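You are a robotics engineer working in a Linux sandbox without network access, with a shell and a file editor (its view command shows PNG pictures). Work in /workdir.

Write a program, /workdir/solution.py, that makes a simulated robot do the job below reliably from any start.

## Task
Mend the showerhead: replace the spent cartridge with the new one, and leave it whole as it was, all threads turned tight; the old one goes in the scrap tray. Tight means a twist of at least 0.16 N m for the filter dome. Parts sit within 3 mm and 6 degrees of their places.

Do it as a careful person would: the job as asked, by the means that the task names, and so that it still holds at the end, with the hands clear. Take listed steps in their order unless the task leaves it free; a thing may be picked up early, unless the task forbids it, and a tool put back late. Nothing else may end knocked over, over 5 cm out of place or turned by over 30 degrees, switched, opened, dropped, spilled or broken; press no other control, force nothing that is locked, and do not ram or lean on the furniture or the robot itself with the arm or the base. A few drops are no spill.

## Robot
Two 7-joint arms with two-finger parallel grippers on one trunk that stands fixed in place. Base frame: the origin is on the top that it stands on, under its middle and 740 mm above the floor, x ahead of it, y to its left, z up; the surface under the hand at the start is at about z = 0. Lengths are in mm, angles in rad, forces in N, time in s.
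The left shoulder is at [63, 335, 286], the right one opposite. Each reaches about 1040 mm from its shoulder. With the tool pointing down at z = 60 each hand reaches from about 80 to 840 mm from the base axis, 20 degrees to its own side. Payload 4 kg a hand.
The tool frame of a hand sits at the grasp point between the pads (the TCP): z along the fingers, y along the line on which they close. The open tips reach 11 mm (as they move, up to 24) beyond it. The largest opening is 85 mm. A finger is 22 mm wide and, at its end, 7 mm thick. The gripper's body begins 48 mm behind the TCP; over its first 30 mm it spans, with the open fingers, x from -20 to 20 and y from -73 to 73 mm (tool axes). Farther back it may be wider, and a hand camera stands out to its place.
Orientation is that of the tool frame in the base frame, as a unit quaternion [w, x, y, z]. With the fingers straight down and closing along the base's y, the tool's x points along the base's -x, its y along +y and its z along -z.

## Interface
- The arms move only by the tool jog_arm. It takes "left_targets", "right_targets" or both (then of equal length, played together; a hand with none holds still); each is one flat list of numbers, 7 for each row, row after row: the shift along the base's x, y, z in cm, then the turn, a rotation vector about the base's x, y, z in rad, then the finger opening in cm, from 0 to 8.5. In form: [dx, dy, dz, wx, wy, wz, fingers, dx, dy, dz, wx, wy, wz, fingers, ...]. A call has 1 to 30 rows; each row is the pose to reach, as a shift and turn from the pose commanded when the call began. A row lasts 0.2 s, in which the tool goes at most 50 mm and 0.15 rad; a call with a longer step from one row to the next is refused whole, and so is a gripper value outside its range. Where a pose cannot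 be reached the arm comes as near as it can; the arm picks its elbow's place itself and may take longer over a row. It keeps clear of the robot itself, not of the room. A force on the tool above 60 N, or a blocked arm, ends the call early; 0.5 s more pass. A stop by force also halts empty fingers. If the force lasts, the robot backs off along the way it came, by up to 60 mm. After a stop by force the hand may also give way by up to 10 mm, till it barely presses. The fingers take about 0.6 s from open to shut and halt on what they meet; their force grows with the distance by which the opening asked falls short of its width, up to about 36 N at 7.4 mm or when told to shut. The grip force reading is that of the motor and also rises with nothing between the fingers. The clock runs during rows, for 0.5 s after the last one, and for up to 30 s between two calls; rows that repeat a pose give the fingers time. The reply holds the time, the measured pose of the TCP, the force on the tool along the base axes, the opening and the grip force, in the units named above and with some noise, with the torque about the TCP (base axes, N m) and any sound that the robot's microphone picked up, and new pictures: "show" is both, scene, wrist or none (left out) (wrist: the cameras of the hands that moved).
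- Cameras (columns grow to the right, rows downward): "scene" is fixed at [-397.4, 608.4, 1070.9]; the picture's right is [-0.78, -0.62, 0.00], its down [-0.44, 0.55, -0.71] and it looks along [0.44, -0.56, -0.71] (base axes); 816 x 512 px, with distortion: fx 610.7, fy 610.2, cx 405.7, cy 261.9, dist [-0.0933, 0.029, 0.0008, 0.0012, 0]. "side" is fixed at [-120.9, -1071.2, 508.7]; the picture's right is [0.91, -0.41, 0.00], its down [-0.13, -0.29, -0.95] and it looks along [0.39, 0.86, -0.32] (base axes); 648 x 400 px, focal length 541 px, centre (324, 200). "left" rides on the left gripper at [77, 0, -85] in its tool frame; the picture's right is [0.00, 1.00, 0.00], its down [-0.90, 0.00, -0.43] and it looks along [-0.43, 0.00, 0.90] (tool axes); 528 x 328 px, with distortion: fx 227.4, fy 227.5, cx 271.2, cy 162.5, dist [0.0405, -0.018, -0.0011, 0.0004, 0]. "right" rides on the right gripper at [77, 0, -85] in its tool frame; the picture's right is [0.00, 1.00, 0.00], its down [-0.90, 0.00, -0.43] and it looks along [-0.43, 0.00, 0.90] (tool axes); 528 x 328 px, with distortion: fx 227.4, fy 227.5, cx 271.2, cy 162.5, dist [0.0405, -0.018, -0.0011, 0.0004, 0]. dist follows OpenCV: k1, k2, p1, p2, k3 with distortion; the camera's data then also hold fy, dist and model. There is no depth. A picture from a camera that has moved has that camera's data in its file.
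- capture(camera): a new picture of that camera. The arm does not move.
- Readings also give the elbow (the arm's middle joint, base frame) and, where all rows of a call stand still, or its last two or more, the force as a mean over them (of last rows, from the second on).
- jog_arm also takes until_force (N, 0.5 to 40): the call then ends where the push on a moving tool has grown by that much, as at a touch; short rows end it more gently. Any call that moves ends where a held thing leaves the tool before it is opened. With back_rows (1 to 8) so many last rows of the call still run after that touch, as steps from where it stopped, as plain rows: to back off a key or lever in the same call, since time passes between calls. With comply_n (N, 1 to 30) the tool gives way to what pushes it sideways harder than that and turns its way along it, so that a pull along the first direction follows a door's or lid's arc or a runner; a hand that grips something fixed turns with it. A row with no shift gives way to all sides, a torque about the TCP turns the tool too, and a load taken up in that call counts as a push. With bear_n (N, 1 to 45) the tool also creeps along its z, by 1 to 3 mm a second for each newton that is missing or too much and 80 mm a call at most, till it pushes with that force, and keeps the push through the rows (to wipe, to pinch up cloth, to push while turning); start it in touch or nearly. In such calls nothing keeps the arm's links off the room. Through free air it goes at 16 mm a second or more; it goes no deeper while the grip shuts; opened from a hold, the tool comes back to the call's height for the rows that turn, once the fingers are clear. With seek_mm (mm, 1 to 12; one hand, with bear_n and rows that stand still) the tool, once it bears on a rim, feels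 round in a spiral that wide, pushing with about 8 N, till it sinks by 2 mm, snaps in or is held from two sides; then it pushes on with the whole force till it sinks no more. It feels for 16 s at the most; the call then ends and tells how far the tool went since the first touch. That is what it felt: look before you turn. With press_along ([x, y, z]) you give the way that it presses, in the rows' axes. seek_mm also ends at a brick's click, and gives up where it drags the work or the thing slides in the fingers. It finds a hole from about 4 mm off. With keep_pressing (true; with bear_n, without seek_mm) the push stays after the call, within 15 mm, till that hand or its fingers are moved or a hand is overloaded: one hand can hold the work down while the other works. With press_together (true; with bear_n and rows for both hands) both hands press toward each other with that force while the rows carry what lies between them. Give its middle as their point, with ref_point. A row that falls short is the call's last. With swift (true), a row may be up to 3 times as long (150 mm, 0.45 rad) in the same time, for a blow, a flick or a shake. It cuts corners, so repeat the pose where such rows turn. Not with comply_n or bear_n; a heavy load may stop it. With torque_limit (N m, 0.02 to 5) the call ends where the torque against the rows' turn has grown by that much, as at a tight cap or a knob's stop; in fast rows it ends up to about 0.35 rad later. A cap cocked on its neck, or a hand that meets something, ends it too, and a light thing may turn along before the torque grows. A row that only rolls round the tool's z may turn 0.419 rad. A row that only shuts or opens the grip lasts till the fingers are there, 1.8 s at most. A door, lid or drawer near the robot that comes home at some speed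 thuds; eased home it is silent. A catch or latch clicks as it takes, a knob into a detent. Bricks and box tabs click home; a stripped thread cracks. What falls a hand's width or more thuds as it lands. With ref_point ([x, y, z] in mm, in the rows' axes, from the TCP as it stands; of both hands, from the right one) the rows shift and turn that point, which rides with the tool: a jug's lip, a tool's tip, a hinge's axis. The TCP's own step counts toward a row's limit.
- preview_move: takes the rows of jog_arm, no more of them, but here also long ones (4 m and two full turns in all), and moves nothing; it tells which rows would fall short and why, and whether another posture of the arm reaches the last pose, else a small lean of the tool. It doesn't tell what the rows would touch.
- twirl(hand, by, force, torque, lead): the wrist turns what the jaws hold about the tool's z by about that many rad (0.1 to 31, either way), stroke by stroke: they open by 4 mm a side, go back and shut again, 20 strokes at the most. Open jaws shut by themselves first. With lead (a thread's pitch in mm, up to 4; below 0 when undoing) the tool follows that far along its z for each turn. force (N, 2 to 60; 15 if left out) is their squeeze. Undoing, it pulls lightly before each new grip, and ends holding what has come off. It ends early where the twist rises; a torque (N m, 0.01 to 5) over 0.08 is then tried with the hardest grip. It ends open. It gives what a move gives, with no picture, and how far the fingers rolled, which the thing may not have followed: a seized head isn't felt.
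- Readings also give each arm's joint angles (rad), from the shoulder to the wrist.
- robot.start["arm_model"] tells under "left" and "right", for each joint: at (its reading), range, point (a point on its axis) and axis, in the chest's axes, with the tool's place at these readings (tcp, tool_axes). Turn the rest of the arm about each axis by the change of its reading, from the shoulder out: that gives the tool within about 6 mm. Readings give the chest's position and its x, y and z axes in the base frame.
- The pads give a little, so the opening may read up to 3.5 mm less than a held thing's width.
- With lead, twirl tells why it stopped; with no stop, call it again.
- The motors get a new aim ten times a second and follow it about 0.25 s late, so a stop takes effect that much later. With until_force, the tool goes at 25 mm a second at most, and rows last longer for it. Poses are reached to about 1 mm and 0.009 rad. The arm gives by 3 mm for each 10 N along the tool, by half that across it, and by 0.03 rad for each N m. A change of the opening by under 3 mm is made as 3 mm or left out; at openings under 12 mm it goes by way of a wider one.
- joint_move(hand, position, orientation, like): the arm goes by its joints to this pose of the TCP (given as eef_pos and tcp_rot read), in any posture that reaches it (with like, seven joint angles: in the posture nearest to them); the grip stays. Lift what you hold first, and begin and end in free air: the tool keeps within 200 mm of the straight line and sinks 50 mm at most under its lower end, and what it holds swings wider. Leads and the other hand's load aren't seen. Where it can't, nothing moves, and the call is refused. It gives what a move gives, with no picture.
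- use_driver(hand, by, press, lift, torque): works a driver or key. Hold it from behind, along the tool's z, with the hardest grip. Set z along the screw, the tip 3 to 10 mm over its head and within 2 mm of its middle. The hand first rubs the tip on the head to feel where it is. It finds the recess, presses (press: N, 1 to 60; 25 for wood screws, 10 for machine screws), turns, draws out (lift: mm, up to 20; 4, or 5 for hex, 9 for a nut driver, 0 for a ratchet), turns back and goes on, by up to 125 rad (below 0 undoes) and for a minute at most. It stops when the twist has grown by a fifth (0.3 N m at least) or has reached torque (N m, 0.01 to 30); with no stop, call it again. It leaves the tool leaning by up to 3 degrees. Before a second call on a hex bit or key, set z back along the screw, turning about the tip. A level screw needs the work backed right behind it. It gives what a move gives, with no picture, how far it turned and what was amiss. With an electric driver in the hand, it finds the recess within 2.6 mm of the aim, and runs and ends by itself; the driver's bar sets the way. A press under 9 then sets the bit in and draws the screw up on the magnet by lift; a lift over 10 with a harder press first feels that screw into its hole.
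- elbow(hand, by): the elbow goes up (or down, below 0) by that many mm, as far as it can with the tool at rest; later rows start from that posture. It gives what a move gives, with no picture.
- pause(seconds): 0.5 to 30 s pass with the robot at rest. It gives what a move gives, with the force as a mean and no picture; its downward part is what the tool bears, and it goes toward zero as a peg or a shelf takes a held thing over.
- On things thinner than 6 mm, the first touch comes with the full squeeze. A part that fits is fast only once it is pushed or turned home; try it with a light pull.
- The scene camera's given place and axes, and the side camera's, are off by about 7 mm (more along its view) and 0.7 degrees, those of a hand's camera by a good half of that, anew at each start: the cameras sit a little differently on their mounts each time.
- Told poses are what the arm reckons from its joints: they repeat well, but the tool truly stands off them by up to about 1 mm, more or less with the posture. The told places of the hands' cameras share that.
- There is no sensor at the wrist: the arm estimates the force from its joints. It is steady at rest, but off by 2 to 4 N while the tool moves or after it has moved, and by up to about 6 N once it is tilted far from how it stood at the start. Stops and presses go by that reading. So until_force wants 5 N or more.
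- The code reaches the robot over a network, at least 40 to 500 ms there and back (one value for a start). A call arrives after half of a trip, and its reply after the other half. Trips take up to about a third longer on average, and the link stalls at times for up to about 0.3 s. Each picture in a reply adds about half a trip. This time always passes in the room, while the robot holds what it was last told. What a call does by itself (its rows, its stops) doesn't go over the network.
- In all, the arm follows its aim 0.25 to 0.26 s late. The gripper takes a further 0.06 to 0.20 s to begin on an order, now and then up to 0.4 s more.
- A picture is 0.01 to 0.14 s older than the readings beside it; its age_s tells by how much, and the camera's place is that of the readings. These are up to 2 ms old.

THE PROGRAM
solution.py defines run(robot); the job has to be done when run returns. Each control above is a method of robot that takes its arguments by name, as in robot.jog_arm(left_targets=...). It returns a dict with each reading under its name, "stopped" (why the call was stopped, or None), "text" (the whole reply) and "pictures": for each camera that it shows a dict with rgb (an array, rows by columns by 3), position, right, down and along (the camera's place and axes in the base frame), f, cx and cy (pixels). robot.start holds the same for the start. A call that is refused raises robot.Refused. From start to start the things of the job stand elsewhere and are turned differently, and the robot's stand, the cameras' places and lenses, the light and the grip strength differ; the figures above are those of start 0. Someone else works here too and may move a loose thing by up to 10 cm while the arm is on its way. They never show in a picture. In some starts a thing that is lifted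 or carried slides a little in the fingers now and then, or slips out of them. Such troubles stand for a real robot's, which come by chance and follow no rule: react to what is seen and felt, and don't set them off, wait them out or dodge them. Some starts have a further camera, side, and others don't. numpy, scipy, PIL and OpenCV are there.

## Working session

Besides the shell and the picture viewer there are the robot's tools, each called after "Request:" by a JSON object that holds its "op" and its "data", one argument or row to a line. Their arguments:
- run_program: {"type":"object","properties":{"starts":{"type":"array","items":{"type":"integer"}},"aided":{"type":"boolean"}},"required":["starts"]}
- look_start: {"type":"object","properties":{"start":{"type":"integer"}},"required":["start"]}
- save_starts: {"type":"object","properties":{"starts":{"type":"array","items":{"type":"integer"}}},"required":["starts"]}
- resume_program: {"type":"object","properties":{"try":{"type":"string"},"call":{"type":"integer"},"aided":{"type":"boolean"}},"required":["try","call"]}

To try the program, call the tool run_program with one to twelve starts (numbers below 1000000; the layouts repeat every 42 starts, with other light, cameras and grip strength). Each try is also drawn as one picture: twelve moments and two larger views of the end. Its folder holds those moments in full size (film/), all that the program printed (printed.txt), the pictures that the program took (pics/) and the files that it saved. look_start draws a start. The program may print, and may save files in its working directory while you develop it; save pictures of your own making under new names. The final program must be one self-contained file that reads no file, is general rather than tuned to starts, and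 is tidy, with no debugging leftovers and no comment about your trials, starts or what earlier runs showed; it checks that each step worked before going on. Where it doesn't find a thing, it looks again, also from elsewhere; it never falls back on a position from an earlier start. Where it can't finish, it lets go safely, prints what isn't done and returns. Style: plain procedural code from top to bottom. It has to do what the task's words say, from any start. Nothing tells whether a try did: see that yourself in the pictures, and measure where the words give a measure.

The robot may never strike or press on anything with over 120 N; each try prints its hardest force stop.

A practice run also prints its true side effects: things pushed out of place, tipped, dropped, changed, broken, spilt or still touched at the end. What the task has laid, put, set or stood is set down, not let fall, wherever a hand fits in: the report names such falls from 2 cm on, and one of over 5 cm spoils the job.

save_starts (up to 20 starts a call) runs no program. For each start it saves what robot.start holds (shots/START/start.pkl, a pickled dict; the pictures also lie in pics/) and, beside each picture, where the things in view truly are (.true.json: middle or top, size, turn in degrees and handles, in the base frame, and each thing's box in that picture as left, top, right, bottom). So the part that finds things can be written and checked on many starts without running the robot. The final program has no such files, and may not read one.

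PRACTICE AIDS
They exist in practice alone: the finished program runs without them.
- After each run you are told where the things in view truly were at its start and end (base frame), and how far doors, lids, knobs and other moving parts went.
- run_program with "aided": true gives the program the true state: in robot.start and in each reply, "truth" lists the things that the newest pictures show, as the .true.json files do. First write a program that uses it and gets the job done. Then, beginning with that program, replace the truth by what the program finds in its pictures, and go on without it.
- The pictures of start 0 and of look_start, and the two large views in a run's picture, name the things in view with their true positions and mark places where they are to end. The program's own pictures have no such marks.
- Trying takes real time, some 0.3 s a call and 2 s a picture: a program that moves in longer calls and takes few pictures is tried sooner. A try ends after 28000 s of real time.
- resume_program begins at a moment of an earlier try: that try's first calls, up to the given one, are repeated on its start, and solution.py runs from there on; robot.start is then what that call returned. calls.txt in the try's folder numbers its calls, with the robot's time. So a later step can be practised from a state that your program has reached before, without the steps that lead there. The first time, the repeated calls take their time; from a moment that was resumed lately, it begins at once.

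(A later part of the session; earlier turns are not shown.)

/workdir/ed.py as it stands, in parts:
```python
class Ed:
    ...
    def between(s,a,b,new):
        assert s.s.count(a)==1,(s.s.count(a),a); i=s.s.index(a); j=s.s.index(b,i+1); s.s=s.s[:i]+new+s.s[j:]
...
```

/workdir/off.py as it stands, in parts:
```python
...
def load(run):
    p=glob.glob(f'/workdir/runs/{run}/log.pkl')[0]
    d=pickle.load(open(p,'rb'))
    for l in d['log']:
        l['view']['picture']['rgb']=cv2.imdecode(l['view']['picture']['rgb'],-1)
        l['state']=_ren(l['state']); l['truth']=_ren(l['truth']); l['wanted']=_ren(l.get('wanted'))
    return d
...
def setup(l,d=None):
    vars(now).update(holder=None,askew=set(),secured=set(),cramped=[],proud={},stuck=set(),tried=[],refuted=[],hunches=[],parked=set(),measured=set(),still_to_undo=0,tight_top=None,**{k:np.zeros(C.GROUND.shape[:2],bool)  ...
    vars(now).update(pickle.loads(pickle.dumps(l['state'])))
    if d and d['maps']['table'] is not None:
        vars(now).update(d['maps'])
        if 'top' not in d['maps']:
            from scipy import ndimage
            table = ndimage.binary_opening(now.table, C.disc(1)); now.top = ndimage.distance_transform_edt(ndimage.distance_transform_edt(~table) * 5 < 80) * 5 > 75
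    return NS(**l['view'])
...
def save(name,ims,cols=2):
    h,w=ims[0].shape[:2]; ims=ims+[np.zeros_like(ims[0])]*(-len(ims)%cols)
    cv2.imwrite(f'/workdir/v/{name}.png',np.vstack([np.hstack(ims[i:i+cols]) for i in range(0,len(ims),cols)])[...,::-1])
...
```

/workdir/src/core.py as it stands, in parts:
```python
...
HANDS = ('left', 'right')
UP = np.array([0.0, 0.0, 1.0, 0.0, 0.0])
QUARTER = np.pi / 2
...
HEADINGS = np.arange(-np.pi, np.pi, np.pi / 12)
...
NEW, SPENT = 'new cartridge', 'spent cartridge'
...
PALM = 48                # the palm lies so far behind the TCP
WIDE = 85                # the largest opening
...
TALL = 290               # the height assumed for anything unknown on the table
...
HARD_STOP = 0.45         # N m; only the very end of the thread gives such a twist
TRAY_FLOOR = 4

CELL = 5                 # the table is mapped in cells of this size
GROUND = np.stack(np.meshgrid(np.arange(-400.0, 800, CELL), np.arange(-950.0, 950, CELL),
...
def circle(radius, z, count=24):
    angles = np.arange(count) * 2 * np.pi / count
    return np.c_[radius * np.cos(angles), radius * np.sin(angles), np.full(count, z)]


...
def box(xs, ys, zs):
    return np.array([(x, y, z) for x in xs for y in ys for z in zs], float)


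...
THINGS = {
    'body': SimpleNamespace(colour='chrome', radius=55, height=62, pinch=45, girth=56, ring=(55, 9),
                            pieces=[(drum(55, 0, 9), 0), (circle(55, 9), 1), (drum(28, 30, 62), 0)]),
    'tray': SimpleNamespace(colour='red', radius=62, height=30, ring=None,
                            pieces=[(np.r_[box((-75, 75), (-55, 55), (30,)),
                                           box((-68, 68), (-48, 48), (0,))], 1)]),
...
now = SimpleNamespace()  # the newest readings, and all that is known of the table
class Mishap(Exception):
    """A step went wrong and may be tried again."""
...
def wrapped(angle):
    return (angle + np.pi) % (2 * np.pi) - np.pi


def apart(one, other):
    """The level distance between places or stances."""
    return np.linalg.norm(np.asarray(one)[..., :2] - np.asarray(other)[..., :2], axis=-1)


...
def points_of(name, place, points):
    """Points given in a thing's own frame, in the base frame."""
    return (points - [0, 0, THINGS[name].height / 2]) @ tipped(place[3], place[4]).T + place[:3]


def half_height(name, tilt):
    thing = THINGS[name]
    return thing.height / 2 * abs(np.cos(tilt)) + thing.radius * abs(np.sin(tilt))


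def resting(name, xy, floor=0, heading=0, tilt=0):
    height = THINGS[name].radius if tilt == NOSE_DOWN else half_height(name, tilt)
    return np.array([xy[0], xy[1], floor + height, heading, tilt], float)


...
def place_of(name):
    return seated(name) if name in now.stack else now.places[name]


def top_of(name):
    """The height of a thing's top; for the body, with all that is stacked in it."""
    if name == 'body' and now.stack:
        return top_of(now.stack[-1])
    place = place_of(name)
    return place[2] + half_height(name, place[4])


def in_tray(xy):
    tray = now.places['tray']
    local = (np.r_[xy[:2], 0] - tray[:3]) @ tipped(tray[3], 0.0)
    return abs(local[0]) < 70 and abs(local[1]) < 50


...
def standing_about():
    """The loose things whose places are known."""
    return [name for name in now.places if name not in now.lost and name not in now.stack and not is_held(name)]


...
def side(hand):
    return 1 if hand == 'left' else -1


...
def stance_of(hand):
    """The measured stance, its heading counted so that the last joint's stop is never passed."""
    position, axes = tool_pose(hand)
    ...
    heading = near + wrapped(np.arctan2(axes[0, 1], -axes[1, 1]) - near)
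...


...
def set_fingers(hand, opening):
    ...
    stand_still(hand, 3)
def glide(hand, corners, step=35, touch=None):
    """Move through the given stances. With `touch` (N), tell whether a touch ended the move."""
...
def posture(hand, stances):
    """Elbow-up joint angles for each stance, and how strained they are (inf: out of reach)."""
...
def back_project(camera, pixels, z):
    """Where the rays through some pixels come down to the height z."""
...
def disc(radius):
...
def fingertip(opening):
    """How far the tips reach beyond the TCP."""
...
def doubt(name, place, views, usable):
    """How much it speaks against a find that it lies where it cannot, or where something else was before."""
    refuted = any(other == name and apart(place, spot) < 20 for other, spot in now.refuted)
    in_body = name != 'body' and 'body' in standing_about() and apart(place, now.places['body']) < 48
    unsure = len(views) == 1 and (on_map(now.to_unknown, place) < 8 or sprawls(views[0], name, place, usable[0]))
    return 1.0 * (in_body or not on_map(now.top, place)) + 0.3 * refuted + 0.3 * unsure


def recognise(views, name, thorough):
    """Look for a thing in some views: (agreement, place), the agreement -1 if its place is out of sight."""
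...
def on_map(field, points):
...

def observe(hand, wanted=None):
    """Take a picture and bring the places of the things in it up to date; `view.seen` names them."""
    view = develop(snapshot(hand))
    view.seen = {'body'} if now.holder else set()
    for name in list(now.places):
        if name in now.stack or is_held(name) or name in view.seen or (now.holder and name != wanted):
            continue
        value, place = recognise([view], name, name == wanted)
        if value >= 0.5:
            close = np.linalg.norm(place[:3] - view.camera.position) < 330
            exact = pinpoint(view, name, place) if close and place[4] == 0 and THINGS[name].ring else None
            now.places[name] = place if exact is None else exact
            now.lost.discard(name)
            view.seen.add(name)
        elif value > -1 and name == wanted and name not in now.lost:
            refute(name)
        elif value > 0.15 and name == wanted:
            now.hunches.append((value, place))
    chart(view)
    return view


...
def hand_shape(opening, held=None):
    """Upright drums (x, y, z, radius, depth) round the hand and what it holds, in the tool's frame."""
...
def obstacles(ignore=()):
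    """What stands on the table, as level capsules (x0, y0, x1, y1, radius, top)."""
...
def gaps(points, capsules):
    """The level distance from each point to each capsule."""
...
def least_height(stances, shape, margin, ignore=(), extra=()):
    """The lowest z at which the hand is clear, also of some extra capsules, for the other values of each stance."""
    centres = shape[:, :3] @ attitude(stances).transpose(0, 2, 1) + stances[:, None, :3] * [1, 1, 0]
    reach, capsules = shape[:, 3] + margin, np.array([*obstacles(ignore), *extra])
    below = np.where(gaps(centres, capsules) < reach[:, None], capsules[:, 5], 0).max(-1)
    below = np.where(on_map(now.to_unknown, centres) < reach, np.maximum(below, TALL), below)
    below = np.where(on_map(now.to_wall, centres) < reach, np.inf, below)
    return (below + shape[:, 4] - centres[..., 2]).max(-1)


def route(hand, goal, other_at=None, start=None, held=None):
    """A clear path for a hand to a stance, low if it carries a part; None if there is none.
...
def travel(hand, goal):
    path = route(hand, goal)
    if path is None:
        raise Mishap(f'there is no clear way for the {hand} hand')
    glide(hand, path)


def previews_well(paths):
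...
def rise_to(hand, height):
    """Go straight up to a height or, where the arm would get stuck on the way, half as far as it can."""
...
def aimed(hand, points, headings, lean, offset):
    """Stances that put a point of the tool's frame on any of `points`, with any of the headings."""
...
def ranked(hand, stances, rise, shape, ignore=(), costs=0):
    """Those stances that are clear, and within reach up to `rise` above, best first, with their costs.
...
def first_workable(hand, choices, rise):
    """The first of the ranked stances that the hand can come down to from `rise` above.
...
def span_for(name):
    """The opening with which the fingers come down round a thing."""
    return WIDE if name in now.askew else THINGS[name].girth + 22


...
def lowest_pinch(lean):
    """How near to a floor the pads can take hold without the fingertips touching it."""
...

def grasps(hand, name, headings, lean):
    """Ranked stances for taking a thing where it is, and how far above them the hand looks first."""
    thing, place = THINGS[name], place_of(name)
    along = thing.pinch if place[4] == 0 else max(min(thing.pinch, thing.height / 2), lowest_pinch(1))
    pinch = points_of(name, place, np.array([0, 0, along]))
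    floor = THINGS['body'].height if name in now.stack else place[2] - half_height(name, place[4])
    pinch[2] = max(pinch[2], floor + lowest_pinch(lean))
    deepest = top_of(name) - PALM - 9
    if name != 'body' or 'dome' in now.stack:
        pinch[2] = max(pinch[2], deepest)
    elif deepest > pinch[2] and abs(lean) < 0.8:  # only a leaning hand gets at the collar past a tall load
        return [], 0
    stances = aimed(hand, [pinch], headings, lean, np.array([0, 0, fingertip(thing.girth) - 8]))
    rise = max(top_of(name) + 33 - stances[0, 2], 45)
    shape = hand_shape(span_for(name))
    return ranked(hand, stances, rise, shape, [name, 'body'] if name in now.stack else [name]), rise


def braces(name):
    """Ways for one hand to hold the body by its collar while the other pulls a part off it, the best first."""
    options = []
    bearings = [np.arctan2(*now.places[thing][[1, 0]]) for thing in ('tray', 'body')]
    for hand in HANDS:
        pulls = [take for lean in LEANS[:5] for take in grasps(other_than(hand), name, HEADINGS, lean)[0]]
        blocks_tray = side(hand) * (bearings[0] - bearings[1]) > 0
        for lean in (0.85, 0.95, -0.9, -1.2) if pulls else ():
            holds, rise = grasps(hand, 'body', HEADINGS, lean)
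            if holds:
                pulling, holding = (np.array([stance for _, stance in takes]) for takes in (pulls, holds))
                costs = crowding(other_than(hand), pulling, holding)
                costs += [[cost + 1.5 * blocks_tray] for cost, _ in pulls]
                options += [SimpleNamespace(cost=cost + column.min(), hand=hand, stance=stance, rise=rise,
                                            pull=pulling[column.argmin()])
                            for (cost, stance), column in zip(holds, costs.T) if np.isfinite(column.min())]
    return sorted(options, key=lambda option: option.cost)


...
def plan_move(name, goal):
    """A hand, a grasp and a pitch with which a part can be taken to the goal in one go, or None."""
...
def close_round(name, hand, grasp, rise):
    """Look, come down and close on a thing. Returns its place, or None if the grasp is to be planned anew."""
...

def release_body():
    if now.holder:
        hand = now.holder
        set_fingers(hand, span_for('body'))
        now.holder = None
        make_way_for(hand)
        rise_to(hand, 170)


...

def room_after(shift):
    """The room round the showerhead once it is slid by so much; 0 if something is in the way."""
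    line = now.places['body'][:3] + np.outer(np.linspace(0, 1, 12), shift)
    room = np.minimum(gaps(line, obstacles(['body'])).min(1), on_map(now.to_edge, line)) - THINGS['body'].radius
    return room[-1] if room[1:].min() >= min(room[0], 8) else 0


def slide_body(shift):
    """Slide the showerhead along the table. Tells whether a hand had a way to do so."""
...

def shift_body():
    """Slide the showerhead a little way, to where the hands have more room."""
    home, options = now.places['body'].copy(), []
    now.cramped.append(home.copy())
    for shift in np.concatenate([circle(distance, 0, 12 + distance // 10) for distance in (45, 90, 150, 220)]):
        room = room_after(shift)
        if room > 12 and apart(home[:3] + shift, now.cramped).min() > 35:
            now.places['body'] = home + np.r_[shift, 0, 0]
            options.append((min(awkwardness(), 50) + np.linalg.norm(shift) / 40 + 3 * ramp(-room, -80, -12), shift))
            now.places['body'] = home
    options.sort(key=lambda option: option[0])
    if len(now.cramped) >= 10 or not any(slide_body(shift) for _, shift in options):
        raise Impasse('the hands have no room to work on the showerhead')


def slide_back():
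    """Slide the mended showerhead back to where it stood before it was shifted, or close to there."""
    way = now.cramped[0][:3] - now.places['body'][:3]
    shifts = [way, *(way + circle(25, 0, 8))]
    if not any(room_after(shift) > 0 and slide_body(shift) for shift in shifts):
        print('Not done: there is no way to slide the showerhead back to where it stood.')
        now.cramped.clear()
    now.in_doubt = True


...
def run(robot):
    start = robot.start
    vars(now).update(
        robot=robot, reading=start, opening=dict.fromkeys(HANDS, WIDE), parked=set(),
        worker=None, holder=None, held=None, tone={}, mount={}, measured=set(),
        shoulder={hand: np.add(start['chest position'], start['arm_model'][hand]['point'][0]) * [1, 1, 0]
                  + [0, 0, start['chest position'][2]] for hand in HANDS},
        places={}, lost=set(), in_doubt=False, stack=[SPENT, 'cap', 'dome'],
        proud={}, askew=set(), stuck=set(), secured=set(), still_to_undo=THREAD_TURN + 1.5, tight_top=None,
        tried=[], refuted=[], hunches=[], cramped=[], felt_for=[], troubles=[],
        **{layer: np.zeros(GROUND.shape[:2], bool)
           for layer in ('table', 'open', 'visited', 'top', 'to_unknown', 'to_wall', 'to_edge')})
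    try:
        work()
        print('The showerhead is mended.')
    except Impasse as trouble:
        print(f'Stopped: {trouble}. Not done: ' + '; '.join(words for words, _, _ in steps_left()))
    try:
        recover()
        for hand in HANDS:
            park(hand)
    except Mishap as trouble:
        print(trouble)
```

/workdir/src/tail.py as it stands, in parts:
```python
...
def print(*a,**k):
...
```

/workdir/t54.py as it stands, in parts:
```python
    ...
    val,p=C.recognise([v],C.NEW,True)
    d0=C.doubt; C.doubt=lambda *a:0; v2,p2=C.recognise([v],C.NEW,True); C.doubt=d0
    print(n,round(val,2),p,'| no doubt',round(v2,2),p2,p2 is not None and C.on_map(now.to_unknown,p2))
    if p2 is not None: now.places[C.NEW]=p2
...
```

View /workdir/v/a.png

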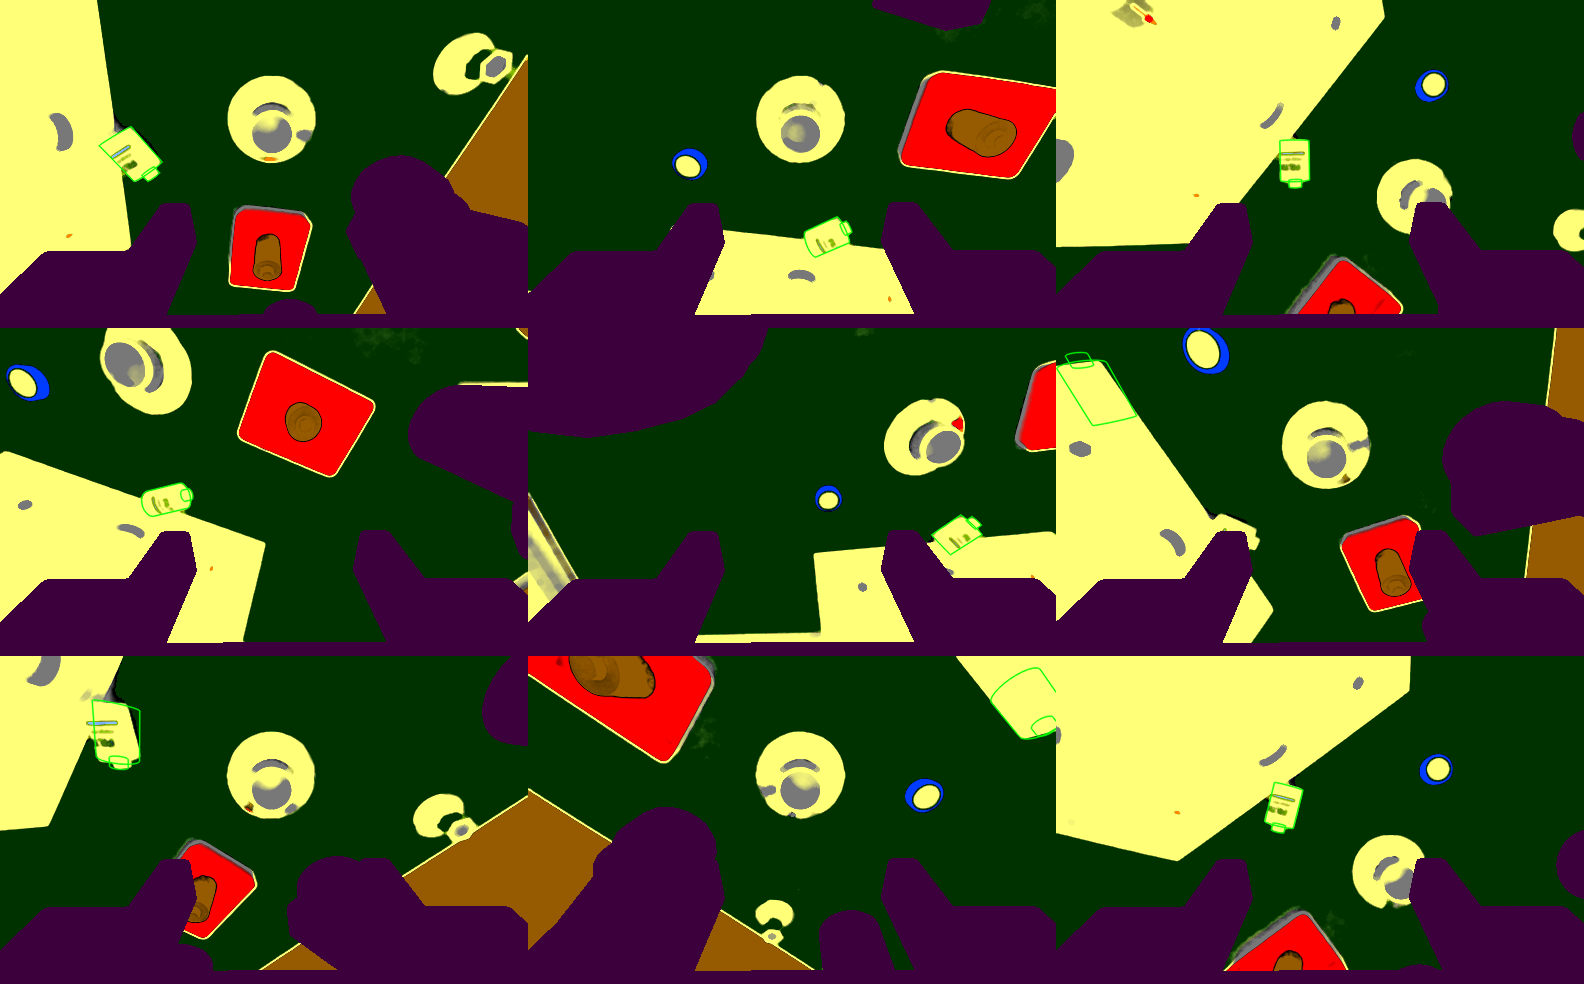

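```bash
cd /workdir && cat t47.py; cat ed.py; cat t22.py | head -50; nproc; ls runs | sed 's/_.*//' | sort | uniq -c | awk '{printf "%s:%s ",$2,$1}'; df -h /workdir | tail -1
```

```text
from off import *
d=load('043_start307'); l=d['log'][32]; setup(l,d)
now.places['dome']=np.array([125,265,28,2.35,C.NOSE_DOWN]); now.lost=set()
print(now.shoulder, now.places)
ST={'left':np.array([9,615,360,1.74,0]),'right':np.array([332.7,-230.5,360,.35,0])}
C.stance_of=lambda h:ST[h].copy(); C.width=lambda h:85
now.parked={'left','right'}
targets=C.targets_at('dome','table')
for hands,headings,lean,pitch,cost in C.styles('dome','table'):
    for hand in hands:
        takes,rise=C.grasps(hand,'dome',headings,lean)
        if takes:
            g=takes[0][1]
            puts=C.releases(hand,C.hold_for('dome',C.place_of('dome'),g),pitch,targets,'table')
            print(hand,round(lean,2),round(pitch,2),g,len(puts),C.route(hand,g+rise*C.UP) is not None,C.leads_on(hand,'dome',g,pitch,'table'))
class Ed:
    def __init__(s,p='/workdir/src/core.py'): s.p=p; s.s=open(p).read()
    def __call__(s,a,b,n=1):
        assert s.s.count(a)==n,(s.s.count(a),a); s.s=s.s.replace(a,b)
    def between(s,a,b,new):
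        assert s.s.count(a)==1,(s.s.count(a),a); i=s.s.index(a); j=s.s.index(b,i+1); s.s=s.s[:i]+new+s.s[j:]
    def save(s): open(s.p,'w').write(s.s)
# benchmark: treat each loose thing as lost in every logged view; recall and false finds
from off import *
import os, collections
from multiprocessing import Pool
names=sys.argv[1].split(',')
def one(run):
    try: d=load(run)
    except Exception as e: return []
    out=[]
    for i,l in enumerate(d['log']):
        if i<6 or not l['truth'] or 'tray' not in l['state']['places']: continue
        v=setup(l,d)
        try: C.develop(v)
        except Exception: continue
        if v.camera.position[2]<200: continue
        for name in names:
            setup(l,d)
            if name in now.stack or C.is_held(name) or name not in now.places: continue
            now.lost.add(name); now.refuted=[]
            val,pl=C.recognise([v],name,True)
            t=l['truth'].get(name)
            if t is None: out.append((run,i,name,None,val,pl,None,None)); continue
            c=np.array(t['centre'],float); px=C.project(v.camera,c)
            vis=(20<px[0]<508 and 20<px[1]<308 and v.clear[int(px[1]),int(px[0])] and C.apart(c,v.camera.position)<1.6*v.camera.position[2])
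            out.append((run,i,name,(c,t['tilt'],vis),val,pl,np.linalg.norm(c-v.camera.position),C.apart(c,v.camera.position)/v.camera.position[2]))
    return out
if __name__=='__main__':
    runs=sorted(r for r in os.listdir('runs') if r[:3] in sys.argv[2].split(',') and os.path.exists(f'runs/{r}/log.pkl'))
    res=[x for o in Pool(os.cpu_count()).map(one,runs) for x in o]
    pickle.dump(res,open('t22.pkl','wb'))
    for name in names:
        st=collections.defaultdict(lambda:[0,0]); false=[]
        for run,i,n,t,val,pl,dist,el in res:
            if n!=name: continue
            hit=val>=0.5 and t is not None and C.apart(pl,t[0])<15
            if val>=0.5 and not hit: false.append((run[-7:],i,round(val,2),pl.round(1).tolist(),None if t is None else t[0].tolist()))
            if t is not None and t[2] and t[0][2]>0:
                k=(int(round(t[1]/90)),'near' if dist<300 else 'mid' if dist<450 else 'far','steep' if el<0.5 else 'obl'); st[k][0]+=hit; st[k][1]+=1
        print(name,{k:f'{a}/{b}' for k,(a,b) in sorted(st.items())}); print('  false',len(false)); [print('   ',f) for f in false[:12]]
2
004:1 005:1 006:1 007:1 008:1 009:1 010:1 011:1 012:1 013:1 014:1 015:1 016:12 017:1 018:1 019:12 020:1 021:1 022:12 023:12 024:4 025:12 026:12 027:1 028:12 029:12 030:12 031:12 032:12 033:12 034:12 035:12 036:1 037:1 038:1 039:12 040:12 041:1 042:12 043:1 044:1 045:1 046:1 047:12 048:12 049:1 050:2 051:12 052:12 053:1 054:4 055:12 056:2 057:1 058:1 /dev/vda        252G  8.0G   74G  10% /
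```

```bash
cd /workdir && cat > t55.py <<'E'
# t55.py batches n : parts rolled against things -> can they be taken (plan only)?
from off import *
import os, collections, time
from multiprocessing import Pool
cv2.setNumThreads(1)
class Done(Exception): pass
def stubs():
    ST={}
    for hand in C.HANDS:
        for angle in C.side(hand)*np.radians(np.arange(100,-61,-20)):
            st=np.r_[now.shoulder[hand][:2]+290*np.array([np.cos(angle),np.sin(angle)]),C.HIGH,angle,0]
            if C.least_height(st[None],C.hand_shape(85),30)[0]<C.HIGH: break
        ST[hand]=st
    C.stance_of=lambda h:ST[h].copy(); C.width=lambda h:63; C.previews_well=lambda p:True; C.make_way_for=lambda h:None
    now.opening=dict(left=63,right=63); now.parked={'left','right'}
    def stop(*a): raise Done(a)
    C.close_round=stop
def rolled(name,rng):
    a=rng.uniform(-np.pi,np.pi); u=np.array([np.cos(a),np.sin(a)]); th=C.THINGS[name]
    tilt=C.QUARTER if name!='dome' or rng.random()<.6 else C.NOSE_DOWN
    h=a+rng.choice([-1,1])*C.QUARTER
    if name=='cap': tilt,h=rng.choice([0,np.pi]),0
    caps={'mast':[(0,0,0,0,51,9)],'base':[(*s[:2],*s[:2],47,9) for s in now.shoulder.values()]}
    allo=C.standing_about()
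    for o in allo:
        if o not in(name,'body'): caps[o]=C.obstacles([x for x in allo if x!=o])[5:]
    L={'dome':50,'cap':14}.get(name,56)
    for s in np.arange(80,700,2):
        p=C.resting(name,now.places['body'][:2]+s*u,0,C.wrapped(h),tilt)
        pts=C.points_of(name,p,np.concatenate([C.circle(th.radius,z,8) for z in np.linspace(0,L,5)]+[C.circle(9,th.height,8)]))
        for k,c in caps.items():
            if C.gaps(pts,np.array(c)).min()<1: return (k,p) if s>80 else (None,None)
        if C.on_map(now.to_unknown,pts).min()<-7: return ('unknown',p) if s>80 and C.on_map(now.top,p) else (None,None)
        if not C.on_map(now.top,p): return 'edge',p
    return None,None
def cases(run,n):
    d=load(run); rng=np.random.default_rng(int(run.split('start')[1]))
    for name in (C.SPENT,C.NEW,'dome','cap'):
        ls=[l for l in d['log'] if l['state']['held'] and l['state']['held'].name==name]
        for j in range(n if ls else 0):
            setup(ls[-1],d); now.held=None; now.holder=None; now.tried=[]; now.by_ends=None; now.troubles=[]; stubs()
            k,p=rolled(name,rng)
            if k is None: continue
            now.places[name]=p
            yield name,j,k,p
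def one(run):
    out=[]
    for name,j,k,p in cases(run,int(sys.argv[2])):
        if k=='edge': out.append((run,name,j,k,'off',p,0)); continue
        t=time.time(); r='no'
        if (name==C.SPENT and C.plan_move(name,'tray')) or C.plan_move(name,'table'): r='take'
        elif hasattr(C,'drag_out'):
            try: C.drag_out(name)
            except Done: r='drag'
        out.append((run,name,j,k,r,p,time.time()-t))
    return out
if __name__=='__main__':
    runs=sorted(r for r in os.listdir('runs') if r[:3] in sys.argv[1].split(',') and os.path.exists(f'runs/{r}/log.pkl'))
    res=[x for o in Pool(2).map(one,runs,1) for x in o]
    pickle.dump(res,open('t55.pkl','wb'))
    for g in ('cartridge','dome','cap'):
        st=collections.defaultdict(collections.Counter)
        for r in res:
            if r[1].endswith(g): st[r[3]][r[4]]+=1
        print(g,{k:dict(v) for k,v in sorted(st.items())})
    print(collections.Counter(r[4] for r in res),'max time',round(max(r[6] for r in res),1))
E
export OMP_NUM_THREADS=1 OPENBLAS_NUM_THREADS=1; time python3 t55.py 047,032 3
```

```text
cartridge {'base': {'no': 14, 'take': 1}, 'cap': {'take': 13}, 'dome': {'no': 2, 'take': 2}, 'edge': {'off': 24}, 'mast': {'no': 9, 'take': 4}, 'new cartridge': {'take': 2, 'no': 3}, 'tray': {'no': 8, 'take': 4}, 'unknown': {'no': 38, 'take': 3}}
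dome {'base': {'no': 4, 'take': 5}, 'edge': {'off': 13}, 'mast': {'no': 12}, 'tray': {'take': 5, 'no': 1}, 'unknown': {'no': 20}}
cap {'base': {'take': 4, 'no': 3}, 'dome': {'take': 1, 'no': 1}, 'edge': {'off': 20}, 'mast': {'no': 8}, 'tray': {'no': 3, 'take': 1}, 'unknown': {'no': 15, 'take': 4}}
Counter({'no': 141, 'off': 57, 'take': 49}) max time 8.4
real	0m41.720s
user	1m17.728s
sys	0m1.743s
```

```bash
cd /workdir && cat > e50.py <<'E'
from ed import *
rep=Ed()
rep("""    return WIDE if name in now.askew else THINGS[name].girth + 22
""","""    return WIDE if name in now.askew or name == now.by_ends else THINGS[name].girth + 22
""")
rep.between("def grasps(hand, name, headings, lean):","def braces(name):",'''def grasps(hand, name, headings, lean):
    """Ranked stances for taking a thing where it is, and how far above them the hand looks first."""
    thing, place = THINGS[name], place_of(name)
    along = thing.pinch if place[4] == 0 else max(min(thing.pinch, thing.height / 2), lowest_pinch(1))
    reach, off_centre = fingertip(thing.girth) - 8, np.array([0, -15, 12] if lies_long(name) else [0])
    if name == now.by_ends:  # the tips stop short of the nipple or the neck
        along, reach, off_centre = BARREL / 2, fingertip(BARREL) + 11, np.zeros(1)
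    pinches = points_of(name, place, box((0,), (0,), along + off_centre))
    floor = THINGS['body'].height if name in now.stack else place[2] - half_height(name, place[4])
    lowest, deepest = max(pinches[0, 2], floor + lowest_pinch(lean)), top_of(name) - PALM - 9
    if name != 'body' or 'dome' in now.stack:
        lowest = max(lowest, deepest)
    elif deepest > lowest and abs(lean) < 0.8:  # only a leaning hand gets at the collar past a tall load
        return [], 0
    stances = aimed(hand, pinches + [0, 0, lowest - pinches[0, 2]], headings, lean, np.array([0, 0, reach]))
    rise = max(top_of(name) + 33 - stances[0, 2], 45)
    shape, costs = hand_shape(span_for(name)), np.repeat(abs(off_centre) / 8, len(headings))
    return ranked(hand, stances, rise, shape, [name, 'body'] if name in now.stack else [name], costs), rise


''')
rep('''def in_tray(xy):''','''def lies_long(name):
    """Whether a thing is a cartridge or the dome, lying on its side."""
    return name != 'cap' and place_of(name)[4] > 0


def in_tray(xy):''')
rep("TRAY_FLOOR = 4\n","TRAY_FLOOR = 4\nBARREL = 55              # the length of a cartridge or the dome, up to its shoulder\n")
rep.between("def room_after(shift):","def shift_body():",'''def room_after(name, shift):
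    """The room round a thing once it is slid by so much; 0 if something is in the way."""
    line = now.places[name][:3] + np.outer(np.linspace(0, 1, 12), shift)
    room = np.minimum(gaps(line, obstacles([name])).min(1), on_map(now.to_edge, line)) - THINGS[name].radius
    return room[-1] if room[1:].min() >= min(room[0], 8) else 0


def slide(name, shift, headings=HEADINGS):
    """Slide a thing along the table. Tells whether a hand had a way to do so."""
    way = np.outer(np.linspace(0, 1, 8), np.r_[shift, 0, 0])
    for lean, hand in [(lean, hand) for lean in (0, -0.4, 0.4, -0.8, 0.8, -1.1, 0.95) for hand in HANDS]:
        takes, rise = grasps(hand, name, headings, lean)
        takes = [(cost, stance) for cost, stance in takes
                 if np.isfinite(posture(hand, np.r_[stance + way, stance + way + rise * UP])[1]).all()
                 and (least_height(stance + way, hand_shape(span_for(name)), 4, [name]) <= stance[2]).all()]
        grasp = first_workable(hand, takes, rise)
        if grasp is not None:
            if close_round(name, hand, grasp, rise) is not None:
                glide(hand, [stance_of(hand) + way[-1]], step=8)
                now.places[name] = now.places[name] + way[-1]
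                set_fingers(hand, span_for(name))
                rise_to(hand, grasp[2] + rise)
            return True
    return False


def drag_out(name):
    """Drag a part that lies hard by something into the open, if need be by its ends. Tells whether there was a way."""
    shifts = sorted(np.r_[circle(45, 0, 16), circle(90, 0, 16)], key=lambda shift: -room_after(name, shift))
    shifts = [shift for shift in shifts[:12] if room_after(name, shift) > max(room_after(name, 0 * shift), 0) + 15]
    if any(slide(name, shift, now.places[name][3] + np.array([0, np.pi]) if 0 < now.places[name][4] < np.pi else HEADINGS)
           for shift in shifts):
        return True
    now.by_ends = name
    try:
        return lies_long(name) and any(slide(name, shift, now.places[name][3] + np.array([QUARTER, -QUARTER]))
                                       for shift in shifts)
    finally:
        now.by_ends = None


''')
rep("room = room_after(shift)","room = room_after('body', shift)")
rep("any(slide_body(shift) for _, shift in options)","any(slide('body', shift) for _, shift in options)")
rep("any(room_after(shift) > 0 and slide_body(shift) for shift in shifts)","any(room_after('body', shift) > 0 and slide('body', shift) for shift in shifts)")
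rep("worker=None, holder=None, held=None,","worker=None, holder=None, held=None, by_ends=None,")
rep("""    release_body()
    if move is None and (name in now.stack or apart(now.places[name], now.places['body']) < 150):
        shift_body()
    elif move is None:
""","""    release_body()
    if move or (name not in now.stack and drag_out(name)):
        return
    if name in now.stack or apart(now.places[name], now.places['body']) < 150:
        shift_body()
    else:
""")
rep.save()
E
python3 e50.py; sed -i "s/vars(now).update(holder=None,/vars(now).update(by_ends=None,troubles=[],holder=None,/" off.py; export OMP_NUM_THREADS=1 OPENBLAS_NUM_THREADS=1; time python3 t55.py 047,032 3
```

```text
cartridge {'base': {'no': 6, 'take': 4, 'drag': 5}, 'cap': {'take': 13}, 'dome': {'no': 2, 'take': 2}, 'edge': {'off': 24}, 'mast': {'no': 6, 'take': 4, 'drag': 3}, 'new cartridge': {'take': 3, 'drag': 1, 'no': 1}, 'tray': {'no': 1, 'drag': 4, 'take': 7}, 'unknown': {'no': 27, 'take': 9, 'drag': 5}}
dome {'base': {'drag': 2, 'take': 6, 'no': 1}, 'edge': {'off': 13}, 'mast': {'take': 1, 'no': 10, 'drag': 1}, 'tray': {'take': 5, 'no': 1}, 'unknown': {'no': 15, 'drag': 3, 'take': 2}}
cap {'base': {'take': 4, 'no': 3}, 'dome': {'take': 1, 'drag': 1}, 'edge': {'off': 20}, 'mast': {'no': 8}, 'tray': {'no': 2, 'drag': 1, 'take': 1}, 'unknown': {'no': 15, 'take': 4}}
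Counter({'no': 98, 'take': 66, 'off': 57, 'drag': 26}) max time 5.3
real	1m2.272s
user	1m57.519s
sys	0m2.131s
```

```bash
cd /workdir && cat > t56.py <<'E'
# why the 'no' cases of t55 fail
from t55 import *
res=pickle.load(open('t55.pkl','rb')); bad={(r[0],r[1],r[2]) for r in res if r[4]=='no'}
BN=['tip','tip','pad','kn','kn2','white']*2+['b90','b135','b185','b245','wrist','cam','cam2','box','box']
def one(run):
    out=[]
    for name,j,k,p in cases(run,int(sys.argv[1])):
        if (run,name,j) not in bad: continue
        best=(-99,); r0=C.ranked
        for ends in ([None,name] if C.lies_long(name) else [None]):
            now.by_ends=ends
            hs=p[3]+np.array([C.QUARTER,-C.QUARTER]) if ends else p[3]+np.array([0,np.pi]) if C.lies_long(name) else C.HEADINGS
            for lean in (0,-.2,.2,-.4,.4,-.6,.6,-.8,.8,-1.1,.95):
                for hand in C.HANDS:
                    C.ranked=lambda h,s,r,shape,ig,c:(s,shape)
                    (s,shape),rise=C.grasps(hand,name,hs,lean); C.ranked=r0
                    s=s[np.isfinite(np.maximum(C.posture(hand,s)[1],C.posture(hand,s+rise*C.UP)[1]))]
                    if not len(s): continue
                    for m in range(12,-30,-2):
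                        if m<=best[0]: break
                        ok=C.least_height(s,shape,m,[name])<=s[:,2]
                        if ok.any():
                            st=s[ok][:1]; who={BN[i] for i in range(len(shape)) if C.least_height(st,shape[i:i+1],m+2,[name])[0]>st[0,2]}
                            best=(m,'ends' if ends else 'side',lean,hand[0],'/'.join(who),'route' if C.route(hand,st[0]+rise*C.UP) is not None else 'NOROUTE'); break
        now.by_ends=None
        rooms=[C.room_after(name,s) for s in np.r_[C.circle(45,0,16),C.circle(90,0,16)]]
        out.append((k,name[:4],run[-3:],j,p[:2].round().astype(int).tolist(),round(C.room_after(name,np.zeros(3))),round(max(rooms)),*best))
    return out
if __name__=='__main__':
    for o in sorted(x for o in Pool(2).map(one,sorted({b[0] for b in bad}),1) for x in o): print(*o)
E
export OMP_NUM_THREADS=1 OPENBLAS_NUM_THREADS=1; python3 t56.py 3
```

```text
base cap 177 1 [107, -283] -6 42 -10 side 0.4 l b90 NOROUTE
base cap 200 1 [37, 269] -7 40 -20 side 0.2 r kn NOROUTE
base cap 319 0 [45, -265] -6 52 6 side 0.6 r tip NOROUTE
base dome 317 0 [46, 255] -4 46 -2 side -0.8 r tip NOROUTE
base new  180 1 [58, -261] -3 43 0 ends 0.4 l box NOROUTE
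base new  311 2 [58, -254] 3 38 6 ends 0.4 l box route
base new  315 1 [123, -304] -4 51 2 ends 0.4 l box NOROUTE
base spen 131 2 [56, -248] 9 52 0 ends 0.4 l pad route
base spen 170 0 [120, 282] 4 52 -4 side 0.2 r kn NOROUTE
base spen 200 0 [107, 259] 10 38 2 side 0.4 r tip route
dome new  310 2 [337, -163] 18 39 4 ends -0.6 l pad route
dome spen 173 1 [169, -306] 10 44 -10 side 0 l kn NOROUTE
mast cap 163 0 [72, -7] -36 54 -12 side 0.8 l tip route
mast cap 176 2 [71, -1] -38 43 -12 side 0.8 l tip route
mast cap 180 2 [-4, -71] -4 22 -8 side 0.2 l box NOROUTE
mast cap 186 2 [59, -40] -16 51 -2 side 0.6 l tip route
mast cap 191 0 [-7, 71] -3 31 -6 side 0.8 r tip NOROUTE
mast cap 315 0 [61, -37] -18 65 0 side 0.8 l tip route
mast cap 319 2 [72, -6] -36 53 -14 side 0.6 l box route
mast cap 321 0 [66, 25] -28 41 -6 side 0.6 r box/tip route
mast dome 130 2 [81, 0] -35 31 -2 ends -0.4 l tip route
mast dome 131 0 [56, -56] -8 37 -8 ends 0.2 l b90 route
mast dome 163 0 [54, -58] -6 69 6 ends 0.6 l cam route
mast dome 170 1 [95, -12] -19 0 4 ends -0.4 l tip/b90 NOROUTE
mast dome 173 1 [41, -74] 3 57 2 ends -0.4 l tip route
mast dome 176 2 [87, 41] -10 71 2 side 0.4 r tip route
mast dome 180 2 [-19, -78] -1 16 0 ends 0.2 l kn route
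mast dome 186 0 [75, -36] -21 44 -8 ends 0.2 l b90 route
mast dome 320 2 [76, -25] -30 33 -2 ends -0.4 l b90 route
mast dome 321 0 [74, -32] -25 65 -4 ends -0.6 l tip route
mast new  130 1 [73, -37] -14 37 -6 side 0.2 l kn route
mast new  131 1 [46, -56] -2 54 -8 ends -0.4 l tip NOROUTE
mast new  170 1 [71, 13] -33 48 -10 ends -0.4 l b90 NOROUTE
mast new  173 2 [33, -71] 4 67 2 ends -0.4 l tip route
mast spen 316 0 [60, -55] -1 39 6 side 0.2 l kn route
mast spen 316 1 [68, -26] -26 28 -6 ends -0.6 l tip route
new cartridge spen 319 0 [111, -223] 10 16 2 ends 0.4 r tip route
tray cap 200 2 [87, -45] -1 29 -4 side -0.4 l pad NOROUTE
tray cap 316 2 [149, 18] 0 15 0 side 0.2 r pad/kn route
tray dome 312 2 [99, 12] -15 58 -4 side 0.6 l tip route
tray new  173 1 [77, 63] 2 24 -2 side -0.2 r tip NOROUTE
unknown cap 130 0 [273, -162] -5 66 2 side 0.6 l tip route
unknown cap 130 2 [297, -76] 4 40 -6 side 0.6 l tip route
unknown cap 170 0 [-238, -384] 0 70 -10 side 0.4 l pad NOROUTE
unknown cap 173 2 [252, 27] 4 61 -4 side 0.4 l box route
unknown cap 186 0 [332, -21] 2 75 2 side 0.6 r tip route
unknown cap 186 1 [287, -137] 4 35 -4 side 0.4 r box/tip route
unknown cap 310 2 [348, 35] 0 65 2 side 0.6 l tip route
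unknown cap 312 0 [638, -448] -2 85 -8 side -0.8 r tip NOROUTE
unknown cap 312 1 [638, -355] 0 90 -4 side -0.8 l tip NOROUTE
unknown cap 312 2 [643, -341] -5 85 -10 side -1.1 l wrist NOROUTE
unknown cap 314 1 [323, -98] -6 47 -2 side 0.6 l kn2/b90 route
unknown cap 314 2 [323, -53] 0 30 -8 side 0.4 l box/b90 route
unknown cap 318 1 [330, 478] -2 88 2 side 0.6 l tip route
unknown cap 318 2 [308, -216] -5 64 0 side 0.6 l kn2 route
unknown cap 321 1 [368, -146] 0 63 2 side 0.6 l tip route
unknown dome 131 2 [249, -43] 2 62 -4 side 0.6 r tip/kn route
unknown dome 163 2 [290, -119] -13 49 -14 ends 0.2 l box route
unknown dome 173 2 [253, -204] 13 56 -6 ends 0.2 l kn route
unknown dome 186 1 [302, -773] -23 67 -28 side 0 r kn2/kn NOROUTE
unknown dome 193 2 [266, -203] 2 59 -6 ends 0.2 l box route
unknown dome 200 1 [-55, 159] -3 26 -14 ends 0.2 r box route
unknown dome 310 1 [326, -32] 7 57 0 side 0.8 r cam route
unknown dome 310 2 [319, -62] 7 53 -14 ends 0.2 l box route
unknown dome 311 1 [307, -788] 12 102 -24 side -0.8 r kn NOROUTE
unknown dome 311 2 [371, -788] 12 102 -18 side -0.8 r kn NOROUTE
unknown dome 312 1 [623, -330] 7 92 -2 ends -1.1 l b185 route
unknown dome 314 0 [313, -29] 2 29 -14 ends 0.2 l box route
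unknown dome 316 2 [347, 76] 21 61 6 ends -0.6 l tip route
unknown dome 319 0 [221, -324] 23 55 -2 side 0.2 l white/kn NOROUTE
unknown dome 320 1 [-48, 285] -14 38 -8 side 0.2 r kn NOROUTE
unknown new  130 0 [297, -60] 9 35 2 ends 0.4 l box route
unknown new  131 2 [239, -21] 18 31 6 side 0.6 r tip/kn route
unknown new  163 0 [318, -182] -13 31 2 ends 0.4 l box route
unknown new  163 2 [317, -179] -9 29 2 ends 0.4 l box route
unknown new  173 0 [248, -41] 10 40 2 side 0.6 r tip/kn route
unknown new  186 2 [283, -153] -2 27 -2 ends 0.4 l box route
unknown new  191 1 [226, -494] 4 82 0 ends -0.6 l cam NOROUTE
unknown new  193 0 [298, -55] 4 59 4 ends -0.6 l tip/cam route
unknown new  193 1 [289, -113] 4 50 -2 ends 0.4 l box route
unknown new  200 2 [-56, 145] 10 35 0 ends -0.6 r tip route
unknown new  313 1 [-161, 53] 7 40 -16 ends -0.4 r cam/kn NOROUTE
unknown new  315 2 [628, -573] 10 100 -4 side -0.6 r tip/wrist/kn NOROUTE
unknown new  317 0 [312, -431] 4 94 0 ends -0.6 l cam NOROUTE
unknown new  318 2 [251, 450] 2 90 -6 ends -0.6 r cam NOROUTE
unknown spen 130 0 [301, -63] 2 33 2 ends 0.4 r box route
unknown spen 130 2 [288, -95] 0 43 2 ends 0.4 r box route
unknown spen 131 1 [262, -107] 4 31 -4 ends 0.4 l box route
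unknown spen 173 2 [267, -167] 4 44 2 ends 0.4 l box route
unknown spen 186 0 [292, -98] 11 67 0 ends -0.6 l tip route
unknown spen 193 0 [292, -94] 6 57 2 ends 0.4 l box route
unknown spen 200 1 [-47, 171] 14 37 10 ends 0.4 r box route
unknown spen 310 0 [332, -81] 4 44 2 ends 0.4 l box route
unknown spen 313 1 [89, 904] 4 94 -28 side 0.2 l kn2/kn NOROUTE
unknown spen 314 2 [311, -3] 14 54 4 ends -0.6 l cam route
unknown spen 315 1 [466, -762] 4 94 -4 ends 0.4 r box route
unknown spen 316 2 [381, -39] 4 57 2 ends 0.4 l box route
unknown spen 321 1 [361, -89] 5 38 2 ends 0.4 l box route
```

```bash
cd /workdir && cat > e51.py <<'E'
from ed import *
rep=Ed()
rep.between("def slide(name, shift, headings=HEADINGS):","def shift_body():",'''def slide(name, shift, headings=HEADINGS, leans=(0, -0.4, 0.4, -0.8, 0.8)):
    """Slide a thing along the table. Tells whether a hand had a way to do so."""
    way = np.outer(np.linspace(0, 1, 8), np.r_[shift, 0, 0])
    for lean, hand in [(lean, hand) for lean in leans for hand in HANDS]:
        takes, rise = grasps(hand, name, headings, lean)
        takes = [(cost, stance) for cost, stance in takes
                 if np.isfinite(posture(hand, np.r_[stance + way, stance + way + rise * UP])[1]).all()
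                 and (least_height(stance + way, hand_shape(span_for(name)), 4, [name]) <= stance[2]).all()]
        grasp = first_workable(hand, takes, rise)
        if grasp is not None:
            if close_round(name, hand, grasp, rise) is not None:
                glide(hand, [stance_of(hand) + way[-1]], step=8)
                now.places[name] = now.places[name] + way[-1]
                set_fingers(hand, span_for(name))
                rise_to(hand, grasp[2] + rise)
            return True
    return False


def drag_out(name):
    """Drag a part that has come to rest hard by something into the open. Tells whether a hand had a way to do so.

    If need be, the hand takes it by its ends, and gives up the usual clearance to feel its way instead.
    """
    heading, tilt = now.places[name][3:]
    grips = [(None, heading + np.array([0, np.pi]) if 0 < tilt < np.pi else HEADINGS)]
    grips += [(name, heading + np.array([QUARTER, -QUARTER]))] if lies_long(name) else []
    shifts = np.concatenate([circle(distance, 0, 16) for distance in (45, 90, 140)])
    gains = np.array([min(room_after(name, shift), 90) for shift in shifts]) - max(room_after(name, np.zeros(3)), 0)
    best = [shifts[index] for index in np.argsort(-gains, kind='stable')[:16] if gains[index] > 10]
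    try:
        for waived in (0, 4, 8, 12):
            for by_ends, headings in grips:
                now.waived, now.by_ends = waived, by_ends
                if any(slide(name, shift, headings, sorted(np.arange(-8, 9) / 10, key=abs)) for shift in best):
                    return True
        return False
    finally:
        now.waived, now.by_ends = 0, None


''')
rep("    reach, capsules = shape[:, 3] + margin, np.array([*obstacles(ignore), *extra])","    reach, capsules = shape[:, 3] + margin - now.waived, np.array([*obstacles(ignore), *extra])")
rep("by_ends=None,","by_ends=None, waived=0,")
rep("""        raise Mishap(f'there is no clear way for the {hand} hand')
    glide(hand, path)
""","""        raise Mishap(f'there is no clear way for the {hand} hand')
    if glide(hand, path, touch=14 if now.waived else None):
        raise Mishap(f'the {hand} hand met something on its way')
""")
rep.save()
t=Ed('t55.py')
t("""    def stop(*a): raise Done(a)
    C.close_round=stop
""","""    def stop(name,hand,grasp,rise): DR.append((now.waived,now.by_ends,grasp)); return 1
    C.close_round=stop; C.glide=C.set_fingers=C.rise_to=lambda *a,**k:None
DR=[]
""")
t.between("        if (name==C.SPENT and","        out.append((run,name,j,k,r,p","""        for it in range(4):
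            if (name==C.SPENT and C.plan_move(name,'tray')) or C.plan_move(name,'table'): r='take' if r=='no' else 'drag'; break
            if not C.drag_out(name): break
            r='stuck'
""")
t.save()
E
python3 e51.py; sed -i "s/vars(now).update(by_ends=None,/vars(now).update(waived=0,by_ends=None,/" off.py; export OMP_NUM_THREADS=1 OPENBLAS_NUM_THREADS=1; time python3 t55.py 047,032 3
```

```text
cartridge {'base': {'drag': 11, 'take': 4}, 'cap': {'take': 13}, 'dome': {'no': 1, 'take': 2, 'drag': 1}, 'edge': {'off': 24}, 'mast': {'drag': 9, 'take': 4}, 'new cartridge': {'take': 3, 'drag': 1, 'no': 1}, 'tray': {'drag': 5, 'take': 7}, 'unknown': {'stuck': 7, 'take': 9, 'drag': 20, 'no': 5}}
dome {'base': {'drag': 3, 'take': 6}, 'edge': {'off': 13}, 'mast': {'take': 1, 'drag': 10, 'no': 1}, 'tray': {'take': 5, 'drag': 1}, 'unknown': {'drag': 14, 'stuck': 1, 'no': 3, 'take': 2}}
cap {'base': {'take': 4, 'no': 2, 'drag': 1}, 'dome': {'take': 1, 'drag': 1}, 'edge': {'off': 20}, 'mast': {'no': 3, 'drag': 5}, 'tray': {'drag': 3, 'take': 1}, 'unknown': {'drag': 12, 'take': 4, 'no': 3}}
Counter({'drag': 97, 'take': 66, 'off': 57, 'no': 19, 'stuck': 8}) max time 9.5
real	3m18.831s
user	6m12.885s
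sys	0m5.614s
```

```bash
cd /workdir && cat > e52.py <<'E'
from ed import *
rep=Ed()
rep('''def observe(hand, wanted=None):''','''def foreground(view):
    """A view without the pixels in which something large and unknown on the map may show."""
    unknown = ndimage.binary_dilation(ndimage.binary_opening(now.to_unknown < -7, disc(6)), disc(1))
    rows, columns = np.nonzero(view.clear & ~view.table)
    clear = view.clear.copy()
    for z in np.arange(0, min(TALL, view.camera.position[2]), 25):
        clear[rows, columns] &= ~on_map(unknown, back_project(view.camera, np.c_[columns, rows], z))
    return SimpleNamespace(**{**vars(view), 'clear': clear})


def observe(hand, wanted=None):''')
rep('''        value, place = recognise([view], name, name == wanted)
''','''        value, place = recognise([view], name, name == wanted)
        if -1 < value < 0.5 and name in (NEW, 'dome'):  # these blend with a pale thing behind them
            value, place = max((value, place), recognise([foreground(view)], name, name == wanted), key=lambda fit: fit[0])
''')
rep("(on_map(now.to_unknown, place) < 8 or sprawls","(on_map(now.to_unknown, place) < 0 or sprawls")
rep.save()
t=Ed('t54.py')
t("    d0=C.doubt; C.doubt=lambda *a:0; v2,p2=C.recognise([v],C.NEW,True); C.doubt=d0\n","    import time; t0=time.time(); v=C.foreground(v); print(round(time.time()-t0,2),end=' '); v2,p2=C.recognise([v],C.NEW,True)\n")
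t.save()
E
python3 e52.py; python3 t54.py
```

```text
0.07 241 0.21 [361.68  27.78  20.5    2.36   1.57] | no doubt 0.57 [361.65  28.71  20.5    2.38   1.57] 32.0
0.05 244 0.16 [360.17  28.67  20.5    2.37   1.57] | no doubt 0.51 [360.27  28.63  20.5    2.37   1.57] 32.0
0.09 248 0.32 [361.89  28.01  20.5    2.37   1.57] | no doubt 0.67 [362.14  28.21  20.5    2.38   1.57] 32.0
0.06 251 0.17 [360.46  27.79  20.5    2.35   1.57] | no doubt 0.55 [360.8   27.79  20.5    2.36   1.57] 32.0
0.04 258 0.17 [359.9   30.25  20.5    2.38   1.57] | no doubt 0.51 [360.06  29.86  20.5    2.39   1.57] 32.0
0.06 262 0 [382.74 146.99  33.     0.     0.  ] | no doubt 0.29 [361.89  27.99  20.5    2.37   1.57] 32.0
0.05 278 0.23 [358.95  26.29  20.5    2.1    1.57] | no doubt 0.64 [362.33  28.8   20.5    2.37   1.57] 32.0
0.05 281 0 [ 412.25 -109.     33.      0.      0.  ] | no doubt 0 [ 430.62 -189.12   33.      0.      0.  ] -8.0
0.08 285 0.33 [361.36  28.55  20.5    2.37   1.57] | no doubt 0.7 [361.61  27.99  20.5    2.38   1.57] 32.0
0.07 289 0.19 [360.86  28.14  20.5    2.38   1.57] | no doubt 0.54 [361.24  27.76  20.5    2.35   1.57] 32.0
0.03 295 0 [ 410.24 -134.24   33.      0.      0.  ] | no doubt 0.52 [361.15  29.5   20.5    2.34   1.57] 32.0
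```

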